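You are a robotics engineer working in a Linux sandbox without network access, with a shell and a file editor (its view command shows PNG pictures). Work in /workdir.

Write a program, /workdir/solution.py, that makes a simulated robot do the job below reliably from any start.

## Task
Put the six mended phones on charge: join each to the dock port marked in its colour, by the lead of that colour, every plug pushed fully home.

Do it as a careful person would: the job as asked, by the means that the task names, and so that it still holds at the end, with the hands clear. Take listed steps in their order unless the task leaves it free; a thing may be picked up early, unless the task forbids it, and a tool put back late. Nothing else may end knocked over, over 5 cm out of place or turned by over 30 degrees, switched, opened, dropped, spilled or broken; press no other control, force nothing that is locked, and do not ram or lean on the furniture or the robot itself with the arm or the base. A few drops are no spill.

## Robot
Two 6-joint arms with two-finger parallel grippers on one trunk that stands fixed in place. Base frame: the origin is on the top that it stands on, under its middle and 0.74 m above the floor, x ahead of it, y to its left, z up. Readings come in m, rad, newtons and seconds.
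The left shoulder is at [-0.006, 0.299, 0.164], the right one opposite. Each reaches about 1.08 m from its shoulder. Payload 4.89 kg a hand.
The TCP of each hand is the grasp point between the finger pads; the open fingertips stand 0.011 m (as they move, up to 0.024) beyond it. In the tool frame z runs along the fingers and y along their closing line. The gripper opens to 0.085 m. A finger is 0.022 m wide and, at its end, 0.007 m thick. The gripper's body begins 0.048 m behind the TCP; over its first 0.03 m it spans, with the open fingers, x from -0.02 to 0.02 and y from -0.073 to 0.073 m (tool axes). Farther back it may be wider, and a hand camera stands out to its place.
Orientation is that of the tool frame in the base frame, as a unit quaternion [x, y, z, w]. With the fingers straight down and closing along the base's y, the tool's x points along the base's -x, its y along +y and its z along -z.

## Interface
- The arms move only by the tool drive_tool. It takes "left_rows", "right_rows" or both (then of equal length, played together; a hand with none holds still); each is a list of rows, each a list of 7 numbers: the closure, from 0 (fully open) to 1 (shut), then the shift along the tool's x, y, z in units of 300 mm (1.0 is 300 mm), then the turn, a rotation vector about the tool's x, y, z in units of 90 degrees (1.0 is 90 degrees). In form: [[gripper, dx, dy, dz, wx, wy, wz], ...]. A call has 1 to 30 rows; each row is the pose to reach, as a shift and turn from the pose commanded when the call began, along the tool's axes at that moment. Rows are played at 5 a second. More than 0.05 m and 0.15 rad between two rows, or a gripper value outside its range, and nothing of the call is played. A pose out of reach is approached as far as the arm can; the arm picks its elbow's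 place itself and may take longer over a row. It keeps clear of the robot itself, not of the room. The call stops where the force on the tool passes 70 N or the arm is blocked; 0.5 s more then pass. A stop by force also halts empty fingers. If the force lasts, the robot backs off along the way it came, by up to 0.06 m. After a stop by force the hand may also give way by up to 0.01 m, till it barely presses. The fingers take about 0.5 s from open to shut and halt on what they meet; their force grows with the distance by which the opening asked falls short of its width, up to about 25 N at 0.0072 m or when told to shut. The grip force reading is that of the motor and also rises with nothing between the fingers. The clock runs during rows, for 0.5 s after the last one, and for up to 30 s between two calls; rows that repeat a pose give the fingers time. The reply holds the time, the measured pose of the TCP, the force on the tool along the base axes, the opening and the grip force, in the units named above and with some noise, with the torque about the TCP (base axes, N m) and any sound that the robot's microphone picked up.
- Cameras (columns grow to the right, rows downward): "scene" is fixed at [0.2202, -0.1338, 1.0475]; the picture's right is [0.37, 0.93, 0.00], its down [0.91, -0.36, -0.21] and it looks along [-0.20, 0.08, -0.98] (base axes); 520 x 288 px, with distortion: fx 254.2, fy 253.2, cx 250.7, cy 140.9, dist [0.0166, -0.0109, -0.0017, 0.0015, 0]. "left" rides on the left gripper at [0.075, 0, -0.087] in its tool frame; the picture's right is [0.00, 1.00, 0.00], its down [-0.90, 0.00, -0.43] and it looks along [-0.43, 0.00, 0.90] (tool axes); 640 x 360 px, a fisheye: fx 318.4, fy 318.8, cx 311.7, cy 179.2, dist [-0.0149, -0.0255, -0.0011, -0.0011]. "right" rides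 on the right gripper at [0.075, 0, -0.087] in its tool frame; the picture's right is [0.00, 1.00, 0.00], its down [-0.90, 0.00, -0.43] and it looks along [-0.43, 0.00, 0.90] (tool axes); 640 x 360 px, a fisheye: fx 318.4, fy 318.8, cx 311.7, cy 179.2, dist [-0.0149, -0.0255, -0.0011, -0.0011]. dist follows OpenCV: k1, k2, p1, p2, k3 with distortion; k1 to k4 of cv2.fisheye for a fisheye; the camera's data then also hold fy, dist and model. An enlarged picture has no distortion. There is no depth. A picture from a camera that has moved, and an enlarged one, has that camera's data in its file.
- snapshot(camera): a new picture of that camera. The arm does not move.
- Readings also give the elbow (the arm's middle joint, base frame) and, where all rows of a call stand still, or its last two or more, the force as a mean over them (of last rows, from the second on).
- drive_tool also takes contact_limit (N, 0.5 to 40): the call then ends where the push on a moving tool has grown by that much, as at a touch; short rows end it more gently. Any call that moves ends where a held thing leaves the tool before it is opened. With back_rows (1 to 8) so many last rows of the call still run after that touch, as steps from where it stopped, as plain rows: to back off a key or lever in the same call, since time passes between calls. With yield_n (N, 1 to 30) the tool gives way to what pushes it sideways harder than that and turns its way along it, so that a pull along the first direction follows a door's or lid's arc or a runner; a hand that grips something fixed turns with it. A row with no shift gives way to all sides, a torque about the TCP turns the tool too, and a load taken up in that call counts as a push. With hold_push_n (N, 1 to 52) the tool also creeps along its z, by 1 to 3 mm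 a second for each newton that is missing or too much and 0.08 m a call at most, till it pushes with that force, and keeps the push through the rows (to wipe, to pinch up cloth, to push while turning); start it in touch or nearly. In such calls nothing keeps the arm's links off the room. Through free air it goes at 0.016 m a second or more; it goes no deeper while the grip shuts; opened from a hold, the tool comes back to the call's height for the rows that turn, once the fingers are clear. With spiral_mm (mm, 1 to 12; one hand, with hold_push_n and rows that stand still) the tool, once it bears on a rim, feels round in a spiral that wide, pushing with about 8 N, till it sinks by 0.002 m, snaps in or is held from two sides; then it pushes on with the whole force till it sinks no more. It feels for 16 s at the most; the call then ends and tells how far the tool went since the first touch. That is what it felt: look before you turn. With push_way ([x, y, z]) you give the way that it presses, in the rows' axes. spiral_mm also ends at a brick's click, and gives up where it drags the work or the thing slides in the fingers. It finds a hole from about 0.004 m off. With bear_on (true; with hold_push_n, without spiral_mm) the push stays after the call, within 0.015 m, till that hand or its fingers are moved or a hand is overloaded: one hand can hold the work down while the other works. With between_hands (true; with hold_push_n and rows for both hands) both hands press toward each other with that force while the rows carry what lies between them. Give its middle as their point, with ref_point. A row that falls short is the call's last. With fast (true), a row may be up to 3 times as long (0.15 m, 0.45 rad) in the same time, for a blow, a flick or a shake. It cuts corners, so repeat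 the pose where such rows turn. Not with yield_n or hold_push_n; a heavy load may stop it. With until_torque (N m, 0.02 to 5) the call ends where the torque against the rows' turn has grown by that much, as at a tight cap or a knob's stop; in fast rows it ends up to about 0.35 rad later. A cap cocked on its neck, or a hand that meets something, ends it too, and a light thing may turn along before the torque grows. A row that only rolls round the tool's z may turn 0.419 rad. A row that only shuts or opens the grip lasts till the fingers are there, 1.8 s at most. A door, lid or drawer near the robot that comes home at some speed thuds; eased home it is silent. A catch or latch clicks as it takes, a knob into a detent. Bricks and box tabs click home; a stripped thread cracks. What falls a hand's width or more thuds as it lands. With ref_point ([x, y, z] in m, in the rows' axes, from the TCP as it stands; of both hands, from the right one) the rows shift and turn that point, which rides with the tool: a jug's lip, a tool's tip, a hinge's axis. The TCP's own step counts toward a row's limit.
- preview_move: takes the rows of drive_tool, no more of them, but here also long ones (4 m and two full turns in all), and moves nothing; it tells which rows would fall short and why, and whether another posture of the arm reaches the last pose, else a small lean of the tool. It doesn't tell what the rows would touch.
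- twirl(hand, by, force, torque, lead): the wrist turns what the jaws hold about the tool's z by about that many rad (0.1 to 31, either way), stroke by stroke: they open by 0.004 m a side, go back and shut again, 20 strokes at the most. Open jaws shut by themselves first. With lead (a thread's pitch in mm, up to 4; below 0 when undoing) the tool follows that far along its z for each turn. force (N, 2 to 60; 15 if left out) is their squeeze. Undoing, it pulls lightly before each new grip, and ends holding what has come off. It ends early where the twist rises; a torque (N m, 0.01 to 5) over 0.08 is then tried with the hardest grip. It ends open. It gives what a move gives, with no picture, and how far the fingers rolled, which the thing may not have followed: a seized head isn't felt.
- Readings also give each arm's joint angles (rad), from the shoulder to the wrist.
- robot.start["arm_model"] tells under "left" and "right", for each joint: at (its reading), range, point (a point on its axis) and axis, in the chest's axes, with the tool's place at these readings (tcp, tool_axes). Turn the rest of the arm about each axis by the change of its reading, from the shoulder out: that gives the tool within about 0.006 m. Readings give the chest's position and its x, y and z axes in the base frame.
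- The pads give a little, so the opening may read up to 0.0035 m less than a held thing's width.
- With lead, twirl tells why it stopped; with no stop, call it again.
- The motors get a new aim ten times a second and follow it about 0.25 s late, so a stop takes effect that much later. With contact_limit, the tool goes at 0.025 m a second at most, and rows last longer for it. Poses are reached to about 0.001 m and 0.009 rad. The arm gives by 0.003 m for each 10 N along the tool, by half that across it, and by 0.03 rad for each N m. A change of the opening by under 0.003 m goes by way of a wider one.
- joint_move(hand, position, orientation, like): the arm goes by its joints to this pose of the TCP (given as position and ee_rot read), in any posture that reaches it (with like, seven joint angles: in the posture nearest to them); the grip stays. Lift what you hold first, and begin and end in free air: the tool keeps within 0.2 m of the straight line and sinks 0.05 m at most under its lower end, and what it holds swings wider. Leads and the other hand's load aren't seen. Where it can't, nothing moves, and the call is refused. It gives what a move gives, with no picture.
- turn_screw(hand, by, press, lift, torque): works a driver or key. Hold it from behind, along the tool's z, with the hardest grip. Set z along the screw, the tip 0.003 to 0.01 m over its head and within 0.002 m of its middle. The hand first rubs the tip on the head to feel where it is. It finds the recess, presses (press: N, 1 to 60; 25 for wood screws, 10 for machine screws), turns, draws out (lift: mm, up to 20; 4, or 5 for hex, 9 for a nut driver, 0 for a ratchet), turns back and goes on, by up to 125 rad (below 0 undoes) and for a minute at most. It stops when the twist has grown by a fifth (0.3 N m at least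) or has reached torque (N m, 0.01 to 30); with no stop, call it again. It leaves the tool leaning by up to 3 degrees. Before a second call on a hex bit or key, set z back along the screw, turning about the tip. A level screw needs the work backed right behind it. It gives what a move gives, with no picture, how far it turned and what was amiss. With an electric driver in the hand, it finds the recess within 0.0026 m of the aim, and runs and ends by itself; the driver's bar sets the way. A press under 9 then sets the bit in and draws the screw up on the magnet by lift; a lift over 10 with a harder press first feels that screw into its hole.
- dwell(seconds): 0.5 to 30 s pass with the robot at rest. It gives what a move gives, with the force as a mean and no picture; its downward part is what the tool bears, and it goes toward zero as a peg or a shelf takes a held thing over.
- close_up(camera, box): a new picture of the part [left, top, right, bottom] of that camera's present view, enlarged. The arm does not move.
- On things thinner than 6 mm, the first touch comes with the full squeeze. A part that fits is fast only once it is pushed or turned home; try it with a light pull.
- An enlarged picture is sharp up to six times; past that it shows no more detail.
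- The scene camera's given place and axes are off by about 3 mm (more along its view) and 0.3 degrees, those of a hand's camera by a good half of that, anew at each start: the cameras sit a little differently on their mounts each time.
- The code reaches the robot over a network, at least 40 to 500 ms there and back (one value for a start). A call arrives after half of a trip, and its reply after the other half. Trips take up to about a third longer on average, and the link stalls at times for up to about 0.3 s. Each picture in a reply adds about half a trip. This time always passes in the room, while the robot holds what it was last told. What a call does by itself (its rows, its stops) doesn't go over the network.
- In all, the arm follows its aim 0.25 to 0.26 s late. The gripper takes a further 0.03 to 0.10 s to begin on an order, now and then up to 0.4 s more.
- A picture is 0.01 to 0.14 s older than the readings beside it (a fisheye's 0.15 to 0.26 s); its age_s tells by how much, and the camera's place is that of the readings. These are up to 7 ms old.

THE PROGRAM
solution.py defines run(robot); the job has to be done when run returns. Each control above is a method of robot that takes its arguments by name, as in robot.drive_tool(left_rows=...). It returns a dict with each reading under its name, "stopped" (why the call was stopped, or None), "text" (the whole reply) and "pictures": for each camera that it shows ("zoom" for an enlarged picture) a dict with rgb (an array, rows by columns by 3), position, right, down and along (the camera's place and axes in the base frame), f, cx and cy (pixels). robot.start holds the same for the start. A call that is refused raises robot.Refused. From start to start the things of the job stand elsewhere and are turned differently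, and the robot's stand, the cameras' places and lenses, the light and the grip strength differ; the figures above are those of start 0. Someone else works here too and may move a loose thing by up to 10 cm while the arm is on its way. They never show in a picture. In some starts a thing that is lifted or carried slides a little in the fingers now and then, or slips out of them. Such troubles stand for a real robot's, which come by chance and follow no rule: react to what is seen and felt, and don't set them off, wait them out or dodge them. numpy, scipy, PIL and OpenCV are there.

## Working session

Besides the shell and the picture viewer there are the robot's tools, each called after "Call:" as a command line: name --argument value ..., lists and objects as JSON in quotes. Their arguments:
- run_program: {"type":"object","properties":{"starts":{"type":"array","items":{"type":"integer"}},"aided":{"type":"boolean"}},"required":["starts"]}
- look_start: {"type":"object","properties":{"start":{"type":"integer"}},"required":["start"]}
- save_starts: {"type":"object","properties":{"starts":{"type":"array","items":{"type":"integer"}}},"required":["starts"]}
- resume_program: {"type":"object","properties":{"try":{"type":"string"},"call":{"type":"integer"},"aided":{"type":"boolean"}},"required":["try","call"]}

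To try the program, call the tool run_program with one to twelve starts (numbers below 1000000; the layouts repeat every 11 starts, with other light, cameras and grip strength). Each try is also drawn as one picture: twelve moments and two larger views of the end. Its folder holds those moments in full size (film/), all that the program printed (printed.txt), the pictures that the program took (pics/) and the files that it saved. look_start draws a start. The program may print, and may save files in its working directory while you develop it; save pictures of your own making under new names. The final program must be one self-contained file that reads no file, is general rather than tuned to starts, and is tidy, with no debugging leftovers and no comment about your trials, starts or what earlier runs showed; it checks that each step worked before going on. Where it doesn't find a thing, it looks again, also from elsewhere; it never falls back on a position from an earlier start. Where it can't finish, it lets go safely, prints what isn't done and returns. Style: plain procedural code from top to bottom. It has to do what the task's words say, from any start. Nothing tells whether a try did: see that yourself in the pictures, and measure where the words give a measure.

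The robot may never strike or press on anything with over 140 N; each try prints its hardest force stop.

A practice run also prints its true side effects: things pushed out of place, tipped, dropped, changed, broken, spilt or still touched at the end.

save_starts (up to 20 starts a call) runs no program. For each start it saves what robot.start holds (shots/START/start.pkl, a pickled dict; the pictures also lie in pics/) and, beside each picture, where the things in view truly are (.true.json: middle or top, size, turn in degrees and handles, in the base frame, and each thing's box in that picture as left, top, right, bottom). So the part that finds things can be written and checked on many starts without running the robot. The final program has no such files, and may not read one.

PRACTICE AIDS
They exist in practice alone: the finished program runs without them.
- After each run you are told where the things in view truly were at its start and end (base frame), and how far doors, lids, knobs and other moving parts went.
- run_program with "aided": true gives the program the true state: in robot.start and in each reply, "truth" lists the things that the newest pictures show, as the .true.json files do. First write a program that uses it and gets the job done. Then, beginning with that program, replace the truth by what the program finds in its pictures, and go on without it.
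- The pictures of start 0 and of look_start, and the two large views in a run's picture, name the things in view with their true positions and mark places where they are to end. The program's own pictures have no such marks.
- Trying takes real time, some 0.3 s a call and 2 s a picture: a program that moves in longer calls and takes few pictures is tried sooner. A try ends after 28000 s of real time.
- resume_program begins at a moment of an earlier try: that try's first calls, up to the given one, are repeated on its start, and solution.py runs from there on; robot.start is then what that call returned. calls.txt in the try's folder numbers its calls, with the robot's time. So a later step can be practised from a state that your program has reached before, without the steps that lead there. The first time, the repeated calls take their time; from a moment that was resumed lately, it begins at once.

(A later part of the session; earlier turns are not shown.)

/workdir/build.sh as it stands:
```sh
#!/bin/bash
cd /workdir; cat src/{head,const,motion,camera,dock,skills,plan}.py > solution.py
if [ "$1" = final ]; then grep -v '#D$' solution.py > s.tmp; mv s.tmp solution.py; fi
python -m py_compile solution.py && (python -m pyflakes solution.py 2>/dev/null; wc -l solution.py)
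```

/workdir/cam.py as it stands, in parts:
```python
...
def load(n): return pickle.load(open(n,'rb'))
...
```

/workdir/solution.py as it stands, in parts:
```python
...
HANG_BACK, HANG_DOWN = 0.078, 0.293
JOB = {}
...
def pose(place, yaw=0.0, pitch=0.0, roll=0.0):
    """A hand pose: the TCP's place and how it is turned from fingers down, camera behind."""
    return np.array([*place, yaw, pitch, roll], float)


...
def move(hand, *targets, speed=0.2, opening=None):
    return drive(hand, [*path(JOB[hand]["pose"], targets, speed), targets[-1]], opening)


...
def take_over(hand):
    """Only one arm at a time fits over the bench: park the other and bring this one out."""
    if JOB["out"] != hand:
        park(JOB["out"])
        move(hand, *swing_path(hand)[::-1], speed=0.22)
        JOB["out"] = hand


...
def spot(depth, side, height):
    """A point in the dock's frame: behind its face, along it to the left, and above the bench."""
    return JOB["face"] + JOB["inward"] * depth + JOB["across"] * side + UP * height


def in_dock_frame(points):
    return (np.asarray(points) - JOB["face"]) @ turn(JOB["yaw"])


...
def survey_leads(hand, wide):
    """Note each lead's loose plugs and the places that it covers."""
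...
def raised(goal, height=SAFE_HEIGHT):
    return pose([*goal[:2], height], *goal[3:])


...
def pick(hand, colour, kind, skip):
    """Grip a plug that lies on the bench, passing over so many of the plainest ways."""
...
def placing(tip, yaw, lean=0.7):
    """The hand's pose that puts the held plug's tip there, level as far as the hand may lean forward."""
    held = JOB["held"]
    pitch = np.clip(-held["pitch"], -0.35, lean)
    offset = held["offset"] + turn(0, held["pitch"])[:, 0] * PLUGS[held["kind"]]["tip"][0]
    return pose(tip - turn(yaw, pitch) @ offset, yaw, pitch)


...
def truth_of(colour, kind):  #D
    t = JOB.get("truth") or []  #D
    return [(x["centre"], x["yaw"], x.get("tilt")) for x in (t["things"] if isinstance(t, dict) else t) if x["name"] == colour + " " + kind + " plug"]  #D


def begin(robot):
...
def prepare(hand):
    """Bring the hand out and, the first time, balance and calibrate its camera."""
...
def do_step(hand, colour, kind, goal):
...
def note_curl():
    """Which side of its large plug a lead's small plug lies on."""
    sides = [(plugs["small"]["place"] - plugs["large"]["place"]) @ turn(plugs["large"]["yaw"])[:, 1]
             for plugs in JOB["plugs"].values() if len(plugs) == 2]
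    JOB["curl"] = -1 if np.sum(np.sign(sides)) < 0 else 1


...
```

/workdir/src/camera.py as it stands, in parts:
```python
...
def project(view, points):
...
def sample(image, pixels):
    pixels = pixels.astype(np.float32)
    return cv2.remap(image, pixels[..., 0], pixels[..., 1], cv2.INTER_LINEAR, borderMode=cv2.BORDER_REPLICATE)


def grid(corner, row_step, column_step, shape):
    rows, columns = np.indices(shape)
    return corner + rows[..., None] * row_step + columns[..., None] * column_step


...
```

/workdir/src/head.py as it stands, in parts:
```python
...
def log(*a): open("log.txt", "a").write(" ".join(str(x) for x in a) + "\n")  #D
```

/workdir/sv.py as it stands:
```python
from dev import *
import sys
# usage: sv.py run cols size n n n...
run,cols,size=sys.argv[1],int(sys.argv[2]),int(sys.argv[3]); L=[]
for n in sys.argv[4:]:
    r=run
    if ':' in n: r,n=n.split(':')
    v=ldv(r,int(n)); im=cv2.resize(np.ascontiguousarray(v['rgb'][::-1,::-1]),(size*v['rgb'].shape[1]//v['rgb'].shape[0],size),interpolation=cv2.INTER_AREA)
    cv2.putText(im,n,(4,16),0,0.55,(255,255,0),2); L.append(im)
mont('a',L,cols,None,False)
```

```bash
cd /workdir && grep "^X" runs/020_start3/log.txt | sed 's/  */ /g; s/heard: //g' | cut -c1-330; tail -22 runs/020_start3/log.txt | cut -c1-220
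```

```text
X large 0 0 [([0.187, -0.071, 0.028], -89.0, 91)] [-12.4 0.1 -1. ] [-4.3 0.5 -0.1] | 6 [2.6 0.1 0.5] [-4.4, -2.7, 0.6] [] | 10 [ 4.4 -0. 0.5] [-8.0, -3.4, 0.3] [] | 15 [ 9.1 -0.1 0.5] [-10.0, -4.3, 0.7] ['snap']
X large 1 0 [([0.188, -0.071, 0.029], -90.0, 91)] [-11. 1. -0.2] [-3.8 1.6 -0.5] | 6 [ 0.9 1.4 -0.9] [-6.4, 0.3, -0.1] [] | 10 [ 1.1 1.4 -0.7] [-9.9, -0.2, -0.6] [] | 15 [ 1.3 1.5 -0.9] [-17.6, -0.8, -0.7] ['snap'] | spiral True [ 5. 0.2 -0.2] [-0. -1. 0.] ['snap'] [9.3 0.1 0.4] ['snap']
X large -1 0 [([0.19, -0.073, 0.03], -90.0, 91)] [-8.9 -0.9 0.3] [-2.5 -0.4 -1.1] | 6 [ 3.2 -0.7 -0.7] [-4.1, 1.1, 0.9] [] | 10 [ 5.1 -0.8 -0.4] [-10.1, 1.2, 0.6] [] | 15 [ 9.7 -0.7 -0. ] [-12.5, 0.3, 2.0] ['snap']
X large 0 1 [([0.188, -0.072, 0.031], -90.0, 93)] [-10.5 -0.4 1. ] [-3.4 -0. 0.9] | 6 [3. 0.4 0.3] [-5.3, -1.5, -1.6] [] | 10 [ 5.2 -0. 0.4] [-10.3, -2.4, -1.2] [] | 15 [9.6 0.1 0.5] [-9.9, -2.2, -1.9] ['snap']
X large 0 -1 [([0.189, -0.072, 0.028], -90.0, 92)] [-10.2 -0.4 -1.1] [-2.7 1.1 -1. ] | 6 [ 3.1 0.3 -0.5] [-5.7, -0.5, 1.0] [] | 10 [ 4.6 0.2 -0.3] [-9.8, -2.5, 3.7] [] | 15 [ 9.7 -0. -0.4] [-10.3, -0.2, 3.9] ['snap']
X large 1.8 0 [([0.189, -0.069, 0.029], -90.0, 94)] [-9.9 2.3 -0.1] [-2.6 1.8 -0.4] | 6 [0.8 2.2 0.2] [-5.9, -0.2, -0.6] [] | 10 [ 1. 2.1 -0.2] [-9.7, 0.5, -0.1] [] | 15 [ 1.3 2.4 -0.7] [-14.4, -1.1, 0.9] ['snap'] | spiral True [ 5.3 0.4 -1.4] [-0. -1. -1.] ['snap'] [ 9.5 0.5 -0.7] ['snap']
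X large -1.8 0 [([0.19, -0.074, 0.028], -90.0, 95)] [-8.7 -2.4 -1.1] [-2.1 -1.6 -0.1] | 6 [ 3.3 -0.8 -0.6] [-5.2, 0.4, -1.5] [] | 10 [ 4.9 -0.5 -0.4] [-9.1, 0.8, -0.9] [] | 15 [ 9.6 -0.9 -0.3] [-11.1, 1.7, 1.8] ['snap']
X large 0 1.8 [([0.189, -0.072, 0.031], -90.0, 94)] [-9.6 -0.7 1.2] [-2.7 -1.1 3.4] | 6 [ 0.8 -0.1 2.3] [-4.4, -0.3, 0.4] [] | 10 [ 1. -0.2 1.9] [-9.3, 0.6, 0.6] [] | 15 [ 1.3 -0. 2.1] [-16.7, 0.6, 1.0] ['snap'] | spiral True [ 5.3 0.2 -0.4] [ 0. -1. -0.] ['snap'] [9.7 0.2 0.3] ['snap']
X large 0 -1.8 [([0.19, -0.071, 0.027], -90.0, 92)] [-9.1 0.4 -2.1] [-3.4 0.2 -1.2] | 6 [ 3. 0.2 -0.8] [-5.2, -1.3, 3.2] [] | 10 [ 4.8 -0. -0.7] [-9.4, -2.0, 2.7] [] | 15 [ 9.7 0.1 -0.5] [-10.7, -0.4, 3.2] ['snap']
X large 0 3 [([0.188, -0.072, 0.032], -90.0, 94)] [-10.5 -0.1 2.1] [-3. 0.2 2.8] | 6 [ 1.1 -0. 2.6] [-6.8, -0.4, 1.1] [] | 10 [ 1.2 -0. 2.8] [-9.4, 1.0, -0.5] [] | 15 [1.4 0.3 2.6] [-14.7, -1.5, -0.2] ['snap'] | spiral True [ 6.3 -1.9 -1.2] [ 2. -5. 1.] ['snap'] [ 8.4 -1.5 -0.5] ['snap']
X large 2.5 -2 [([0.193, -0.07, 0.026], -89.0, 91)] [-6.3 2. -3. ] [-1.5 2.7 -3.1] | 6 [ 0.9 2.4 -2.5] [-4.1, -0.6, 0.2] [] | 10 [ 1.1 2.2 -2.8] [-9.6, 0.5, 1.2] [] | 15 [ 1.2 2.5 -2.9] [-14.9, -0.1, 1.7] ['snap'] | spiral False [6.4 0.1 0.5] [ 0. -1. -1.] ['snap'] [9.9 0.1 0.8] ['snap']
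X large 0 0 [([0.191, -0.072, 0.028], -90.0, 91)] [-8.7 0.1 -1.7] [-1.8 0.6 0.6] | 6 [3. 0.3 0.4] [-5.2, -0.4, 3.3] [] | 10 [ 4.7 -0.2 0.5] [-8.4, -0.1, 3.4] [] | 15 [ 9.9 -0.1 0.6] [-10.4, -0.7, 4.1] ['snap']
       red {'large': [([0.154, 0.01], 0.83, 0), ([0.169, 0.054], 0.39, 0)], 'small': [([0.155, 0.013], 0.39, 0), ([0.169, 0.052], 0.82, 0)]}
  lead red [('large', [143.0, 14.0], -20, 0, np.float64(0.83), np.float64(0.0)), ('small', [158.0, 55.0], -17, 0, np.float64(0.82), np.float64(0.0))] [0.0065 0.0982]
       yellow {'large': [([0.177, 0.262], 0.77, 0), ([0.155, 0.306], 0.36, 0)], 'small': [([0.176, 0.265], 0.38, 0), ([0.157, 0.304], 0.76, 0)]}
  lead yellow [('large', [166.0, 257.0], 26, 0, np.float64(0.77), np.float64(0.0)), ('small', [147.0, 299.0], 26, 0, np.float64(0.76), np.float64(0.0))] [0.2021 0.3055]
       green {'large': [([0.135, -0.183], 0.84, 0), ([0.138, -0.134], 0.39, 0)], 'small': [([0.135, -0.18], 0.39, 0), ([0.138, -0.137], 0.82, 0)]}
  lead green [('large', [123.0, -182.0], -3, 0, np.float64(0.84), np.float64(0.0)), ('small', [127.0, -136.0], -3, 0, np.float64(0.82), np.float64(0.0))] [-0.1884 -0.1237]
       blue {'large': [([0.172, 0.152], 0.82, 0), ([0.171, 0.198], 0.41, 0)], 'small': [([0.171, 0.155], 0.44, 0), ([0.17, 0.2], 0.83, 0)]}
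  lead blue [('large', [161.0, 148.0], 21, 0, np.float64(0.82), np.float64(0.0)), ('small', [160.0, 196.0], 21, 0, np.float64(0.83), np.float64(0.0))] [0.1141 0.2024]
       purple {'large': [], 'small': []}
  lead purple [] 
       white {'large': [([0.191, -0.119], 0.44, 0)], 'small': [([0.192, -0.115], 0.84, 0)]}
  lead white [('small', [186.0, -106.0], -55, 0, np.float64(0.84), np.float64(0.0))] [-0.1178 -0.0566]
    preview every row is in reach
    l [ 0.1911 -0.0734  0.157 ] [  0. -15. -24.] err [-1.2  0.1  0.3] F [-0.4, 0.2, 0.5] w 0.0502 t 329.6 real 4.9  
    view 29
  rim 0.96
    preview every row is in reach
    l [ 0.1916 -0.155   0.157 ] [  0. -15.  24.] err [-0.3  0.8 -0.9] F [0.2, 0.3, 0.4] w 0.0502 t 333.1 real 4.7  
    view 30
  rim 0.96
  port white small [ 219.0486 -115.6334   69.3633    3.635 ] 1.2 white [0.01 0.07 0.   0.   0.   0.15]
  no reach
```

```bash
cd /workdir && cat exp1.py; python - <<'E'
import glob,re
for d in sorted(glob.glob('/workdir/runs/018*')):
    seen={}
    for l in open(d+'/log.txt'):
        m=re.match(r'  look (\w+) small \[\s*(\S+)\s+(\S+)\s+\S+\s*\] (\S+)',l)
        if m and m[1] not in seen: seen[m[1]]='%s(%.0f,%.0f,%.0f)'%(m[1][0],float(m[2]),float(m[3]),float(m[4]))
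    print(d[-2:],*[seen.get(c,'-') for c in 'red yellow green blue white purple'.split()])
E
```

```text
def run(robot):
    begin(robot)
    JOB.update(yaw=0.0, inward=np.array([1.,0,0]), across=np.array([0,1.,0]), face=np.array([0.22,0,0]), ends={"left":.3,"right":-.3})
    JOB["truth"] = robot.start["truth"]
    c, yaw, _ = truth_of("blue", "large")[0]
    yaw = np.radians((yaw + 180) % 180 - 90)
    hand = "right"
    take_over(hand)
    p = np.array(c) - turn(yaw)[:, 0] * 0.0062
    g = pose([p[0], p[1], 0.0247], yaw)
    travel(hand, raised(g), 0.026); lower(hand, g); drive(hand, [g] * 3, 0)
    Y = 0.192
    sets = {
     146: [(-0.075, [(0.14, -0.037, 0.15, 0), (0.153, 0, 0.118, 0)]),
           (-0.09, [(0.14, -0.045, 0.15, 0), (0.153, 0, 0.118, 0)]),
           (-0.05, [(0.16, 0.0, 0.2, 0.7), (0.15, 0.01, 0.1, 0.7), (0.155, 0, 0.055, 0.4)]),
           (-0.05, [(0.17, 0.07, 0.18, 0), (0.16, 0.07, 0.06, 0)]),
           (-0.06, [(0.19, 0.05, 0.2, 1.2), (0.15, 0.05, 0.08, 1.0), (0.15, 0.02, 0.055, 0.5)]),
           (0.032, [(0.14, 0.016, 0.15, 0), (0.153, 0, 0.118, 0)])],
     161: [(-0.06, [(0.2, 0, 0.2, 0), (0.2, 0, 0.118, 0), (0.185, 0, 0.1, 0)]),
           (-0.06, [(0.16, 0.0, 0.2, -0.7), (0.15, 0.01, 0.1, -0.7), (0.155, 0, 0.055, -0.4)]),
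           (-0.06, [(0.14, 0.04, 0.2, 0.6), (0.12, 0.05, 0.06, 0.6)]),
           (-0.075, [(0.16, 0.0, 0.2, 0.7), (0.15, 0.01, 0.1, 0.7), (0.155, 0, 0.055, 0.4)]),
           (-0.075, [(0.18, 0.04, 0.2, 0.8), (0.175, 0.04, 0.06, 0.8)]),
           (0.02, [(0.14, 0.01, 0.15, 0), (0.153, 0, 0.118, 0)])]}
    for d, way in sets[round(c[0] * 1000)]:
        now = JOB[hand]["pose"]
        hover = np.array([0.18 + HANG_BACK, Y + d])
        move(hand, pose([min(now[0], 0.185), now[1], now[2]], now[3]), pose([0.185, now[1], 0.2]), pose([*hover, 0.35]), pose([*hover, 0.328]), speed=0.13)
        robot.dwell(seconds=1.5)
        if d in (-0.075,) and way[0][3] == 0:
            t = robot.close_up(camera="scene", box=[180, 100, 400, 240]); JOB["truth"] = t["truth"]; log("hang", JOB[hand]["pose"], truth_of("blue", "small"))
        move(hand, pose([*hover, 0.288]), *[pose([x, Y + y, z], a) for x, y, z, a in way], pose([0.157, Y, 0.051]), pose([0.192, Y, 0.051]), speed=0.07)
        t = robot.snapshot(camera=hand); JOB["truth"] = t["truth"]
        cv2.imwrite("e%d.png" % JOB.setdefault("n", 0), t["pictures"][hand]["rgb"][::-1, ::-1, ::-1]); JOB["n"] += 1
        log("RESULT", d, way, truth_of("blue", "small"), [x.get("corners") for x in (t["truth"]["things"] if isinstance(t["truth"], dict) else t["truth"]) if x["name"] == "blue charging lead"])
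t0 r(158,230,42) y(165,139,-75) g(195,60,-2) b(157,-38,43) w(180,-111,-61) p(187,-193,2)
t1 r(155,228,44) y(173,148,-67) g(190,70,2) b(149,-27,44) w(174,-114,-65) p(189,-208,-21)
10 r(163,224,39) y(172,145,-68) g(188,79,8) b(149,-35,33) w(183,-104,-56) p(186,-195,2)
t2 r(154,224,42) y(170,142,-69) g(185,69,-4) - w(147,-159,-82) p(186,-189,4)
t3 r(160,228,41) y(172,148,-67) g(186,76,8) b(159,-30,33) w(172,-116,-66) p(186,-188,5)
t4 r(170,235,30) y(179,151,-64) g(186,77,9) b(161,-36,30) w(173,-118,-66) p(186,-191,2)
t5 r(159,227,42) y(173,144,-68) g(192,68,4) b(155,-24,37) w(169,-121,-70) p(187,-193,1)
t6 r(167,234,30) y(182,153,-59) g(187,74,6) b(151,-35,45) w(173,-117,-67) p(186,-191,3)
t7 - y(166,139,-74) g(191,67,4) - w(137,-276,-32) p(172,-205,2)
t8 r(163,227,41) y(174,146,-68) g(190,76,10) - w(183,-105,-59) p(188,-194,-1)
t9 r(173,178,12) y(172,145,-66) g(188,73,6) b(162,-31,31) - p(185,-190,3)
```

```bash
cd /workdir && cat > exp3.py <<'E'

def run(robot):
    begin(robot)
    hand = "left"
    prepare(hand)
    survey_leads(hand, False)
    note_curl()
    do_step(hand, "purple", "large", "aside")
    colour = "white"
    pick(hand, colour, "large", 0)
    port = JOB["ports"][colour]["large"]
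    Y = in_dock_frame(port)[1]
    trials = [(-0.05, -0.09, -0.09, 0.15, 0), (-0.075, -0.09, -0.09, 0.15, 0), (-0.075, -0.09, -0.115, 0.15, 0), (-0.1, -0.09, -0.115, 0.15, 0), (-0.075, -0.08, -0.1, 0.12, 0.5),
              (-0.09, -0.09, -0.11, 0.12, 0.7), (-0.09, -0.1, -0.09, 0.1, 0.0),
              (-0.05, 0.02, -0.09, 0.15, 0), (-0.075, 0.02, -0.09, 0.15, 0), (-0.075, 0.02, -0.115, 0.15, 0), (-0.1, 0.02, -0.115, 0.15, 0), (-0.075, 0.005, -0.115, 0.1, 0), (-0.075, 0.03, -0.115, 0.1, 0),
              (-0.06, 0.13, -0.1, 0.15, 0), (-0.075, 0.13, -0.115, 0.15, 0)]
    for n, (depth, side, bend, bz, yaw) in enumerate(trials):
        now = JOB[hand]["pose"]
        hover = spot(depth + HANG_BACK, Y + side, 0)
        move(hand, pose([min(now[0], 0.16), now[1], now[2]], now[3]), pose([0.16, now[1], 0.12], now[3]), pose([0.185, now[1], 0.2]), pose([0.185, now[1], 0.35]), pose([*hover[:2], 0.35]), pose([*hover[:2], 0.328]), speed=0.13)
        robot.dwell(seconds=1.5)
        end = placing(spot(-0.05, Y, 0), 0)
        move(hand, pose([*hover[:2], 0.288]), pose(spot(bend, Y + side / 2, bz), yaw), raised(end, min(bz, 0.118)), raised(placing(spot(-0.036, Y, 0.03), 0), 0.07), placing(spot(-0.036, Y, 0.03), 0), placing(spot(-0.003, Y, 0.03), 0), speed=0.07)
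        t = robot.close_up(camera=hand, box=[140, 0, 480, 340]); JOB["truth"] = t["truth"]
        cv2.imwrite("e%02d.png" % n, cv2.resize(t["pictures"]["zoom"]["rgb"][::-1, ::-1, ::-1], (300, 300)))
        log("RESULT", trials[n], truth_of(colour, "small"))
E
./build.sh && cat exp3.py >> solution.py; python - <<'E'
import glob,re,math
for d in sorted(glob.glob('/workdir/runs/018*')):
    pos={}; v=0
    for l in open(d+'/log.txt'):
        if l.startswith('    view'): v=int(l.split()[1])
        m=re.match(r'  lead (\w+) ',l)
        if m:
            for k,x,y,a in re.findall(r"\('(\w+)', \[(\S+), (\S+)\], (\S+),",l):
                new=(float(x),float(y),float(a)); old=pos.get((m[1],k))
                if old and math.dist(old[:2],new[:2])>15 and m[1]!=last: print(d[-2:],v,'survey',m[1],k,old,new)
                pos[m[1],k]=new
        if l.startswith('STEP'): last=(re.findall(r"'(\w+)'",l)+['',''])[1]; [pos.pop((last,k),0) for k in ('large','small') if 0]
        m=re.match(r'  look (\w+) (\w+) \[\s*(\S+)\s+(\S+)\s+\S+\s*\] (\S+)',l)
        if m:
            old=pos.get((m[1],m[2])); new=tuple(map(float,m.groups()[2:]))
            if old and math.dist(old[:2],new[:2])>8 and abs(new[1])<340: print(d[-2:],v,'look',m[1],m[2],old,new)
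E
```

```text
1108 solution.py
10 13 survey green large (112.0, -188.0, 2.0) (118.0, -117.0, 55.0)
10 108 look red small (172.0, 228.0, 24.0) (163.1, 223.5, 38.8)
t2 30 survey red small (99.0, 91.0, -1.0) (182.0, 67.0, -57.0)
t2 42 survey purple large (191.0, -56.0, 20.0) (340.0, 379.0, 3.0)
t2 42 survey purple small (176.0, -12.0, 20.0) (337.0, 432.0, 9.0)
t2 67 survey blue large (171.0, 43.0, -25.0) (199.0, -145.0, -6.0)
t2 85 survey blue small (168.0, -30.0, 34.0) (203.0, -9.0, 14.0)
t2 102 survey blue large (200.0, -135.0, -35.0) (198.0, -102.0, -9.0)
t4 13 survey green small (147.0, -138.0, -27.0) (165.0, -138.0, -57.0)
t5 87 survey red small (171.0, 236.0, 28.0) (158.0, 226.0, 42.0)
t6 13 survey red large (120.0, 22.0, -19.0) (146.0, 6.0, -2.0)
t6 44 survey yellow large (113.0, 203.0, -5.0) (157.0, 239.0, 42.0)
t7 97 survey blue small (159.0, -31.0, 33.0) (132.0, -28.0, 54.0)
t8 13 survey green small (76.0, -57.0, -2.0) (164.0, -43.0, -36.0)
t9 45 survey yellow large (97.0, 212.0, -2.0) (122.0, 204.0, 8.0)
```

Call:
run_program --starts '[3]' --aided true

```text
start 3: the program ran to its end; ended at 320 s after 130 calls; force stops 0; side effects: cd white lead large is still touched; picture: runs/021_start3/film.png
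truly, at the start (base frame, m): red charging lead middle [0.071, 0.064, 0.002]; red small plug middle [0.158, 0.055, 0.004], turned -108.0 degrees; red large plug middle [0.144, 0.014, 0.005], turned -111.0 degrees; yellow charging lead middle [0.081, 0.241, 0.002]; yellow small plug middle [0.147, 0.298, 0.004], turned -65.0 degrees; yellow large plug middle [0.167, 0.257, 0.005], turned -65.0 degrees; green charging lead middle [0.041, -0.153, 0.002]; green small plug middle [0.127, -0.136, 0.004], turned -94.0 degrees; green large plug middle [0.124, -0.182, 0.005], turned -94.0 degrees; blue charging lead middle [0.079, 0.148, 0.002]; blue small plug middle [0.159, 0.195, 0.004], turned -70.0 degrees; blue large plug middle [0.161, 0.147, 0.005], turned -69.0 degrees; white charging lead middle [0.108, -0.268, 0.002]; white small plug middle [0.183, -0.223, 0.004], turned -74.0 degrees; white large plug middle [0.196, -0.267, 0.005], turned -74.0 degrees; purple charging lead middle [0.024, -0.067, 0.002]
truly, at the end (base frame, m): red charging lead middle [0.071, 0.062, 0.002]; red small plug middle [0.158, 0.054, 0.004], turned -109.0 degrees; red large plug middle [0.14, 0.007, 0.005], turned -115.0 degrees; yellow charging lead middle [0.081, 0.241, 0.002]; yellow small plug middle [0.147, 0.298, 0.004], turned -65.0 degrees; yellow large plug middle [0.167, 0.257, 0.005], turned -65.0 degrees; green charging lead middle [0.042, -0.152, 0.002]; green small plug middle [0.128, -0.135, 0.004], turned -97.0 degrees; green large plug middle [0.124, -0.182, 0.005], turned -94.0 degrees; blue charging lead middle [0.079, 0.148, 0.002]; blue small plug middle [0.159, 0.195, 0.004], turned -70.0 degrees; blue large plug middle [0.161, 0.147, 0.005], turned -69.0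 degrees; white charging lead middle [0.102, -0.029, 0.008]; white small plug middle [0.153, 0.067, 0.01], turned -48.0 degrees; white large plug middle [0.196, -0.073, 0.029], turned -90.0 degrees; purple charging lead middle [0.257, 0.395, 0.003]
```

```bash
cd /workdir && grep RESULT runs/021_start3/log.txt | cut -c1-150; grep -c stopped runs/021_start3/log.txt; python - <<'E'
import cv2,glob,numpy as np
L=[cv2.resize(cv2.imread(f),(250,250)) for f in sorted(glob.glob('/workdir/runs/021_start3/e*.png'))]
cv2.imwrite('/workdir/v/a.png',np.vstack([np.hstack(L[i:i+5]) for i in (0,5,10)]))
E
```

```text
RESULT (-0.05, -0.09, -0.09, 0.15, 0) [([0.168, -0.115, 0.004], -146.0, 90)]
RESULT (-0.075, -0.09, -0.09, 0.15, 0) [([0.158, -0.124, 0.004], -155.0, 90)]
RESULT (-0.075, -0.09, -0.115, 0.15, 0) [([0.159, -0.124, 0.004], -154.0, 90)]
RESULT (-0.1, -0.09, -0.115, 0.15, 0) [([0.108, -0.155, 0.006], -180.0, 86)]
RESULT (-0.075, -0.08, -0.1, 0.12, 0.5) [([0.168, -0.11, 0.004], -144.0, 90)]
RESULT (-0.09, -0.09, -0.11, 0.12, 0.7) [([0.14, -0.164, 0.006], -44.0, 88)]
RESULT (-0.09, -0.1, -0.09, 0.1, 0.0) [([0.141, -0.156, 0.007], -158.0, 83)]
RESULT (-0.05, 0.02, -0.09, 0.15, 0) [([0.176, -0.036, 0.004], -93.0, 90)]
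RESULT (-0.075, 0.02, -0.09, 0.15, 0) [([0.166, -0.025, 0.004], -82.0, 90)]
RESULT (-0.075, 0.02, -0.115, 0.15, 0) [([0.167, -0.027, 0.004], -84.0, 90)]
RESULT (-0.1, 0.02, -0.115, 0.15, 0) [([0.159, -0.017, 0.004], -76.0, 90)]
RESULT (-0.075, 0.005, -0.115, 0.1, 0) [([0.174, -0.035, 0.004], -92.0, 90)]
RESULT (-0.075, 0.03, -0.115, 0.1, 0) [([0.167, -0.017, 0.004], -82.0, 90)]
RESULT (-0.06, 0.13, -0.1, 0.15, 0) [([0.167, 0.063, 0.01], -55.0, 89)]
RESULT (-0.075, 0.13, -0.115, 0.15, 0) [([0.153, 0.067, 0.01], -48.0, 90)]
1
```

View /workdir/v/a.png

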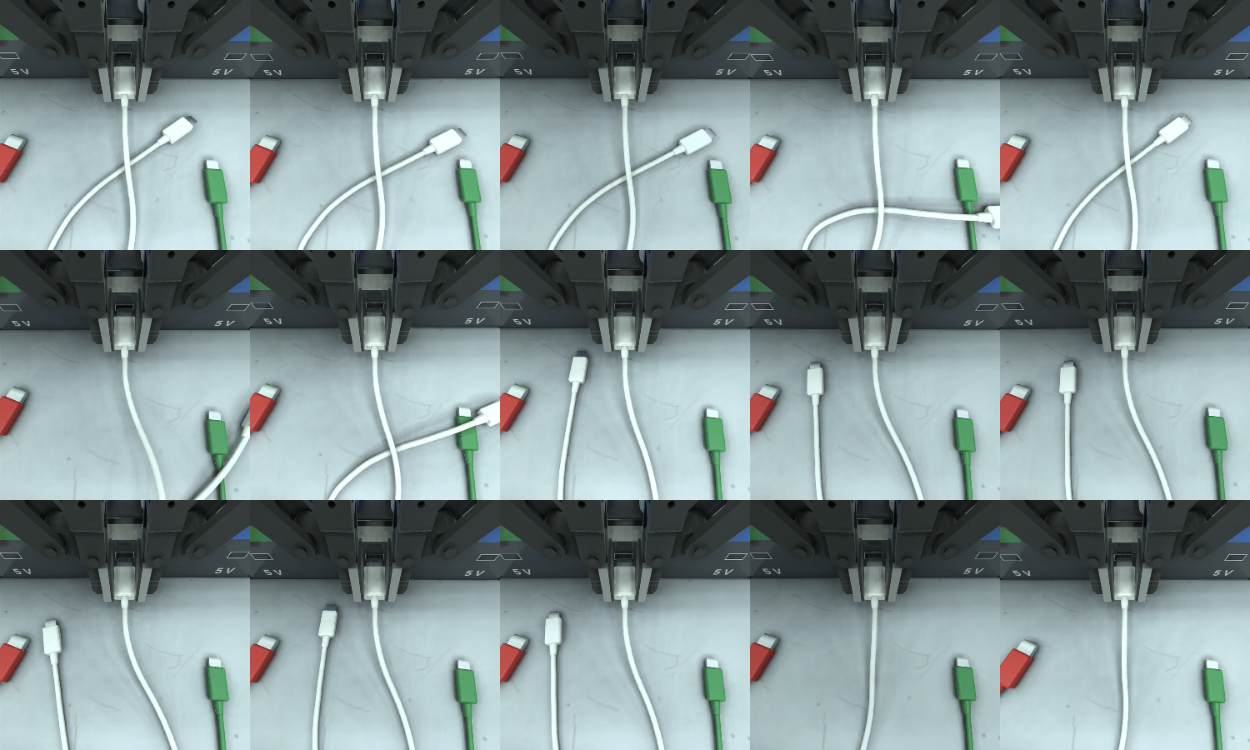

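```bash
cd /workdir && python - <<'E'
s=open('exp3.py').read()
a=s.index('    trials = ['); b=s.index('    for n,')
s=s[:a]+'''    Y = 0.01
    JOB["face"] = spot(-0.013, 0, 0)
    trials = [(-0.05, -0.09, -0.09, 0.15, 0), (-0.075, -0.09, -0.09, 0.15, 0), (-0.09, -0.09, -0.09, 0.15, 0), (-0.105, -0.09, -0.09, 0.15, 0), (-0.12, -0.09, -0.09, 0.15, 0),
              (-0.075, -0.07, -0.09, 0.15, 0), (-0.09, -0.07, -0.09, 0.15, 0), (-0.105, -0.07, -0.09, 0.15, 0), (-0.12, -0.07, -0.09, 0.15, 0), (-0.12, -0.05, -0.09, 0.15, 0),
              (-0.075, -0.09, -0.05, 0.15, 0), (-0.09, -0.08, -0.05, 0.15, 0), (-0.09, -0.08, -0.02, 0.15, 0), (-0.09, -0.08, -0.07, 0.15, -0.4), (-0.075, -0.11, -0.09, 0.15, 0),
              (-0.075, 0.01, -0.09, 0.15, 0), (-0.09, 0.01, -0.09, 0.15, 0), (-0.09, -0.005, -0.09, 0.15, 0), (-0.105, 0.0, -0.09, 0.15, 0), (-0.09, 0.01, -0.04, 0.15, 0)]
'''+s[b:]
s=s.replace('    colour = "white"\n','    do_step("right", "red", "large", "aside")\n    take_over(hand)\n    colour = "white"\n').replace('placing(spot(-0.003, Y, 0.03), 0)','placing(spot(0.009, Y, 0.03), 0)')
s=s.replace('truth_of(colour, "small"))','[(round(c[0] + 0.013, 3), round(c[1] - Y, 3), c[2], a + 90, b) for c, a, b in truth_of(colour, "small")])').replace('box=[140, 0, 480, 340]','box=[132, 0, 492, 360]')
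open('exp3.py','w').write(s)
E
./build.sh && cat exp3.py >> solution.py
```

```text
1108 solution.py
```

Call:
run_program --starts '[3]' --aided true

```text
start 3: the program ran to its end; ended at 473 s after 189 calls; force stops 0; side effects: cd white lead large is still touched; picture: runs/022_start3/film.png
truly, at the start (base frame, m): red charging lead middle [0.071, 0.064, 0.002]; red small plug middle [0.158, 0.055, 0.004], turned -108.0 degrees; red large plug middle [0.144, 0.014, 0.005], turned -111.0 degrees; yellow charging lead middle [0.081, 0.241, 0.002]; yellow small plug middle [0.147, 0.298, 0.004], turned -65.0 degrees; yellow large plug middle [0.167, 0.257, 0.005], turned -65.0 degrees; green charging lead middle [0.041, -0.153, 0.002]; green small plug middle [0.127, -0.136, 0.004], turned -94.0 degrees; green large plug middle [0.124, -0.182, 0.005], turned -94.0 degrees; blue charging lead middle [0.079, 0.148, 0.002]; blue small plug middle [0.159, 0.195, 0.004], turned -70.0 degrees; blue large plug middle [0.161, 0.147, 0.005], turned -69.0 degrees; white charging lead middle [0.108, -0.268, 0.002]; white small plug middle [0.183, -0.223, 0.004], turned -74.0 degrees; white large plug middle [0.196, -0.267, 0.005], turned -74.0 degrees; purple charging lead middle [0.024, -0.067, 0.002]
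truly, at the end (base frame, m): red charging lead middle [0.261, -0.406, 0.003]; red small plug middle [0.344, -0.38, 0.004], turned -86.0 degrees; red large plug middle [0.346, -0.42, 0.005], turned -84.0 degrees; yellow charging lead middle [0.081, 0.241, 0.002]; yellow small plug middle [0.147, 0.298, 0.004], turned -65.0 degrees; yellow large plug middle [0.167, 0.257, 0.005], turned -65.0 degrees; green charging lead middle [0.041, -0.153, 0.002]; green small plug middle [0.127, -0.136, 0.004], turned -94.0 degrees; green large plug middle [0.124, -0.182, 0.005], turned -94.0 degrees; blue charging lead middle [0.079, 0.148, 0.002]; blue small plug middle [0.159, 0.195, 0.004], turned -70.0 degrees; blue large plug middle [0.161, 0.147, 0.005], turned -69.0 degrees; white charging lead middle [0.101, -0.008, 0.006]; white small plug middle [0.151, 0.044, 0.004], turned -72.0 degrees; white large plug middle [0.195, 0.01, 0.026], turned -90.0 degrees; purple charging lead middle [0.256, 0.395, 0.003]
```

```bash
cd /workdir && grep RESULT runs/022_start3/log.txt | sed 's/np.float64//g' | cut -c1-150; grep stopped runs/022_start3/log.txt | cut -c1-200 | head -5; grep -n "STEP\|blocked\|lead " runs/018_start2/log.txt | sed -n '8,42p' | grep -v "lead \(red\|yellow\|purple\)" | sed 's/np.float64(\([0-9.]\{1,4\}\)[0-9]*)/\1/g; s/set()/-/g' | cut -c1-330
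```

```text
RESULT (-0.05, -0.09, -0.09, 0.15, 0) [(0.185, -0.051, 0.007, -45.0, 90)]
RESULT (-0.075, -0.09, -0.09, 0.15, 0) [(0.181, -0.058, 0.007, -44.0, 90)]
RESULT (-0.09, -0.09, -0.09, 0.15, 0) [(0.183, -0.054, 0.007, -37.0, 90)]
RESULT (-0.105, -0.09, -0.09, 0.15, 0) [(0.177, -0.065, 0.006, -34.0, 90)]
RESULT (-0.12, -0.09, -0.09, 0.15, 0) [(0.177, -0.063, 0.006, -33.0, 90)]
RESULT (-0.075, -0.07, -0.09, 0.15, 0) [(0.187, -0.035, 0.007, -38.0, 90)]
RESULT (-0.09, -0.07, -0.09, 0.15, 0) [(0.185, -0.033, 0.006, -38.0, 90)]
RESULT (-0.105, -0.07, -0.09, 0.15, 0) [(0.181, -0.058, 0.007, -33.0, 90)]
RESULT (-0.12, -0.07, -0.09, 0.15, 0) [(0.168, -0.05, 0.006, -30.0, 90)]
RESULT (-0.12, -0.05, -0.09, 0.15, 0) [(0.202, -0.005, 0.004, -20.0, 90)]
RESULT (-0.075, -0.09, -0.05, 0.15, 0) [(0.175, -0.07, 0.006, -31.0, 90)]
RESULT (-0.09, -0.08, -0.05, 0.15, 0) [(0.178, -0.063, 0.006, -31.0, 90)]
RESULT (-0.09, -0.08, -0.02, 0.15, 0) [(0.182, -0.039, 0.004, -45.0, 90)]
RESULT (-0.09, -0.08, -0.07, 0.15, -0.4) [(0.174, -0.066, 0.006, -37.0, 90)]
RESULT (-0.075, -0.11, -0.09, 0.15, 0) [(0.164, -0.092, 0.006, 191.0, 90)]
RESULT (-0.075, 0.01, -0.09, 0.15, 0) [(0.167, 0.034, 0.004, 15.0, 90)]
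RESULT (-0.09, 0.01, -0.09, 0.15, 0) [(0.153, 0.042, 0.004, 27.0, 90)]
RESULT (-0.09, -0.005, -0.09, 0.15, 0) [(0.162, 0.037, 0.004, 20.0, 90)]
RESULT (-0.105, 0.0, -0.09, 0.15, 0) [(0.112, 0.067, 0.004, 61.0, 90)]
RESULT (-0.09, 0.01, -0.04, 0.15, 0) [(0.164, 0.034, 0.004, 18.0, 90)]
61:STEP ('left', 'purple', 'large', 'aside') lost [] t 36.4
99:  lead green [('large', [177.0, -177.0], 24, 0, 0.75, 0.0), ('small', [159.0, -134.0], 24, 0, 0.74, 0.0)] [-0.2129 -0.1276]
101:  lead blue [('large', [171.0, 43.0], -25, 0, 0.74, 0.0), ('small', [191.0, 84.0], -25, 0, 0.73, 0.0)] [0.0343 0.1401]
105:  lead white [('large', [90.0, -265.0], 17, 0, 0.9, 0.0), ('small', [77.0, -221.0], 18, 0, 0.94, 0.69)] [-0.3002 -0.2141]
106:blocked {'red': {'blue', 'yellow'}, 'yellow': {'blue'}, 'green': {'blue', 'red'}, 'blue': {'green'}, 'purple': {'white', 'green'}, 'white': -} {'red': {'yellow'}, 'yellow': -, 'green': -, 'blue': {'white'}, 'purple': -, 'white': -} [(2.0, 'left', 'white', 'large', 'port'), (3.6, 'right', 'blue', 'large', 'aside'), (4.9, 'lef
107:STEP ('left', 'white', 'large', 'port') lost [] t 91.3
160:  lead green [('large', [177.0, -177.0], 24, 0, 0.75, 0.0), ('small', [159.0, -134.0], 24, 0, 0.74, 0.07)] [-0.213  -0.1276]
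162:  lead blue [('large', [171.0, 43.0], -25, 0, 0.74, 0.0), ('small', [191.0, 84.0], -25, 0, 0.73, 0.0)] [0.0343 0.14  ]
166:  lead white [('small', [141.0, -162.0], -85, 0, 0.88, 0.23)] [-0.1745 -0.0392]
167:blocked {'red': {'blue', 'yellow'}, 'yellow': {'blue'}, 'green': {'blue', 'red'}, 'blue': {'green'}, 'purple': {'green'}} {'red': {'yellow'}, 'yellow': -, 'green': -, 'blue': -, 'purple': -} [(3.6, 'right', 'blue', 'large', 'aside'), (9.0, 'left', 'blue', 'large', 'port'), (9.0, 'left', 'purple', 'large', 'port'), (9.6, 'rig
168:STEP ('right', 'blue', 'large', 'aside') lost [] t 154.0
234:  lead green [('large', [175.0, -178.0], 24, 0, 0.81, 0.0), ('small', [157.0, -135.0], 24, 0, 0.81, 0.08)] [-0.215  -0.1286]
236:  lead blue [] 
240:  lead white [('small', [139.0, -165.0], -85, 0, 0.93, 0.14)] [-0.1785 -0.0412]
241:blocked {'red': {'yellow'}, 'yellow': {'red'}, 'green': {'red'}, 'blue': {'green'}, 'purple': {'green'}} {'red': {'yellow'}, 'yellow': -, 'green': -, 'blue': -, 'purple': -} [(9.0, 'right', 'blue', 'large', 'port'), (9.0, 'right', 'yellow', 'large', 'port'), (9.6, 'left', 'green', 'large', 'port'), (9.6, 'left', 'purple', 'l
242:STEP ('right', 'blue', 'large', 'port') lost [] t 243.6
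295:  lead green [('large', [175.0, -178.0], 24, 0, 0.81, 0.03), ('small', [157.0, -135.0], 24, 0, 0.82, 0.07)] [-0.215  -0.1286]
297:  lead blue [('small', [165.0, -33.0], 34, 0, 0.81, 0.0)] [-0.1614 -0.0247]
301:  lead white [] 
322:  lead green [('large', [175.0, -178.0], 24, 0, 0.81, 0.03), ('small', [157.0, -135.0], 24, 0, 0.81, 0.09)] [-0.215  -0.1286]
324:  lead blue [('small', [165.0, -33.0], 34, 0, 0.81, 0.0)] [-0.1614 -0.0256]
```

```bash
cd /workdir && python - <<'E'
import cv2,glob,numpy as np
L=[cv2.resize(cv2.imread(f),(250,250)) for f in sorted(glob.glob('/workdir/runs/022_start3/e*.png'))]
L=[L[i] for i in (0,1,3,6,8,12,14,15,16,18)]
F=[cv2.imread(f) for f in sorted(glob.glob('/workdir/runs/022_start3/film/*.png'))]
F=[cv2.resize(f,(416,230)) for f in F[6:9]]
cv2.imwrite('/workdir/v/a.png',np.vstack([np.hstack(L[i:i+5]) for i in (0,5)]+[cv2.resize(np.hstack(F),(1250,230))]))
E
```

```text
(no output)
```

View /workdir/v/a.png

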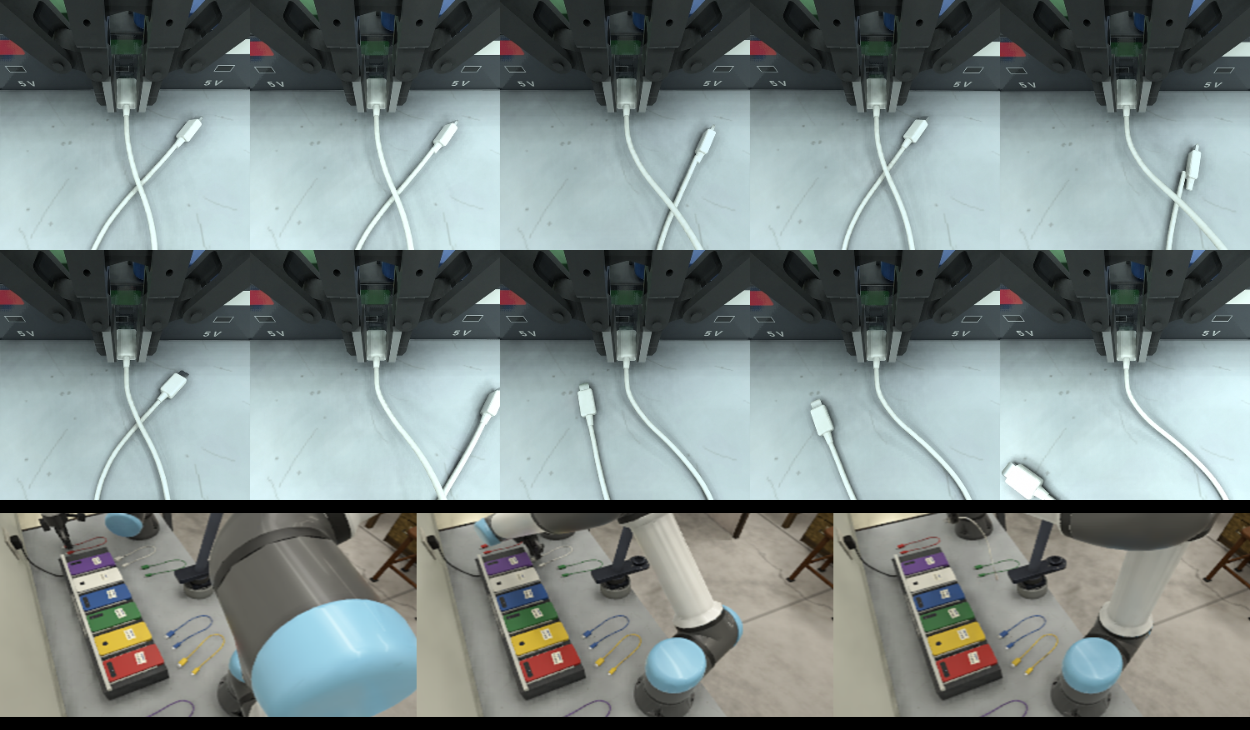

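```bash
cd /workdir && python - <<'E'
from dev import *
import pickle
out=[]
for s in sorted(os.listdir('shots'))[:4]:
    st=pickle.load(open('shots/%s/start.pkl'%s,'rb')); p=st['pictures']['scene']
    v=dict(p,eye=np.array(p['position']),axes=np.array([p['right'],p['down'],p['along']]))
    pts=grid(np.array([0.7,0.8,0]),np.array([-0.0026,0,0]),np.array([0,-0.0026,0]),(350,615))
    im=sample(p['rgb'],project(v,pts)).copy()
    for y in (-0.6,-0.5,-0.4,0.4,0.5,0.6): c=int((0.8-y)/0.0026); im[:,c]=(255,0,255)
    for x in (0,0.2,0.4): im[int((0.7-x)/0.0026)]=(255,255,0)
    out.append(im)
cv2.imwrite('v/a.png',np.vstack([np.hstack(out[:2]),np.hstack(out[2:])])[...,::-1])
E
python sv.py 018_start8 3 330 45 46 47; cp v/a.png v/b.png; python - <<'E'
exec(open('/workdir/dev.py').read())
out=[]
for s in sorted(os.listdir('/workdir/shots'))[:4]:
    st=pickle.load(open('/workdir/shots/%s/start.pkl'%s,'rb')); p=st['pictures']['scene']
    v=dict(p,eye=np.array(p['position']),axes=np.array([p['right'],p['down'],p['along']]))
    pts=grid(np.array([0.7,0.8,0]),np.array([-0.0026,0,0]),np.array([0,-0.0026,0]),(350,615))
    im=sample(p['rgb'],project(v,pts)).copy()
    for y in (-0.6,-0.5,-0.4,0.4,0.5,0.6): c=int((0.8-y)/0.0026); im[:,c]=(255,0,255)
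    for x in (0,0.2,0.4): im[int((0.7-x)/0.0026)]=(255,255,0)
    out.append(im[...,::-1])
b=cv2.imread('/workdir/v/b.png'); b=cv2.copyMakeBorder(b,0,0,0,1230-b.shape[1],0)
cv2.imwrite('/workdir/v/a.png',np.vstack([np.hstack(out[:2]),np.hstack(out[2:]),b]))
E
```

```text
(no output)
```

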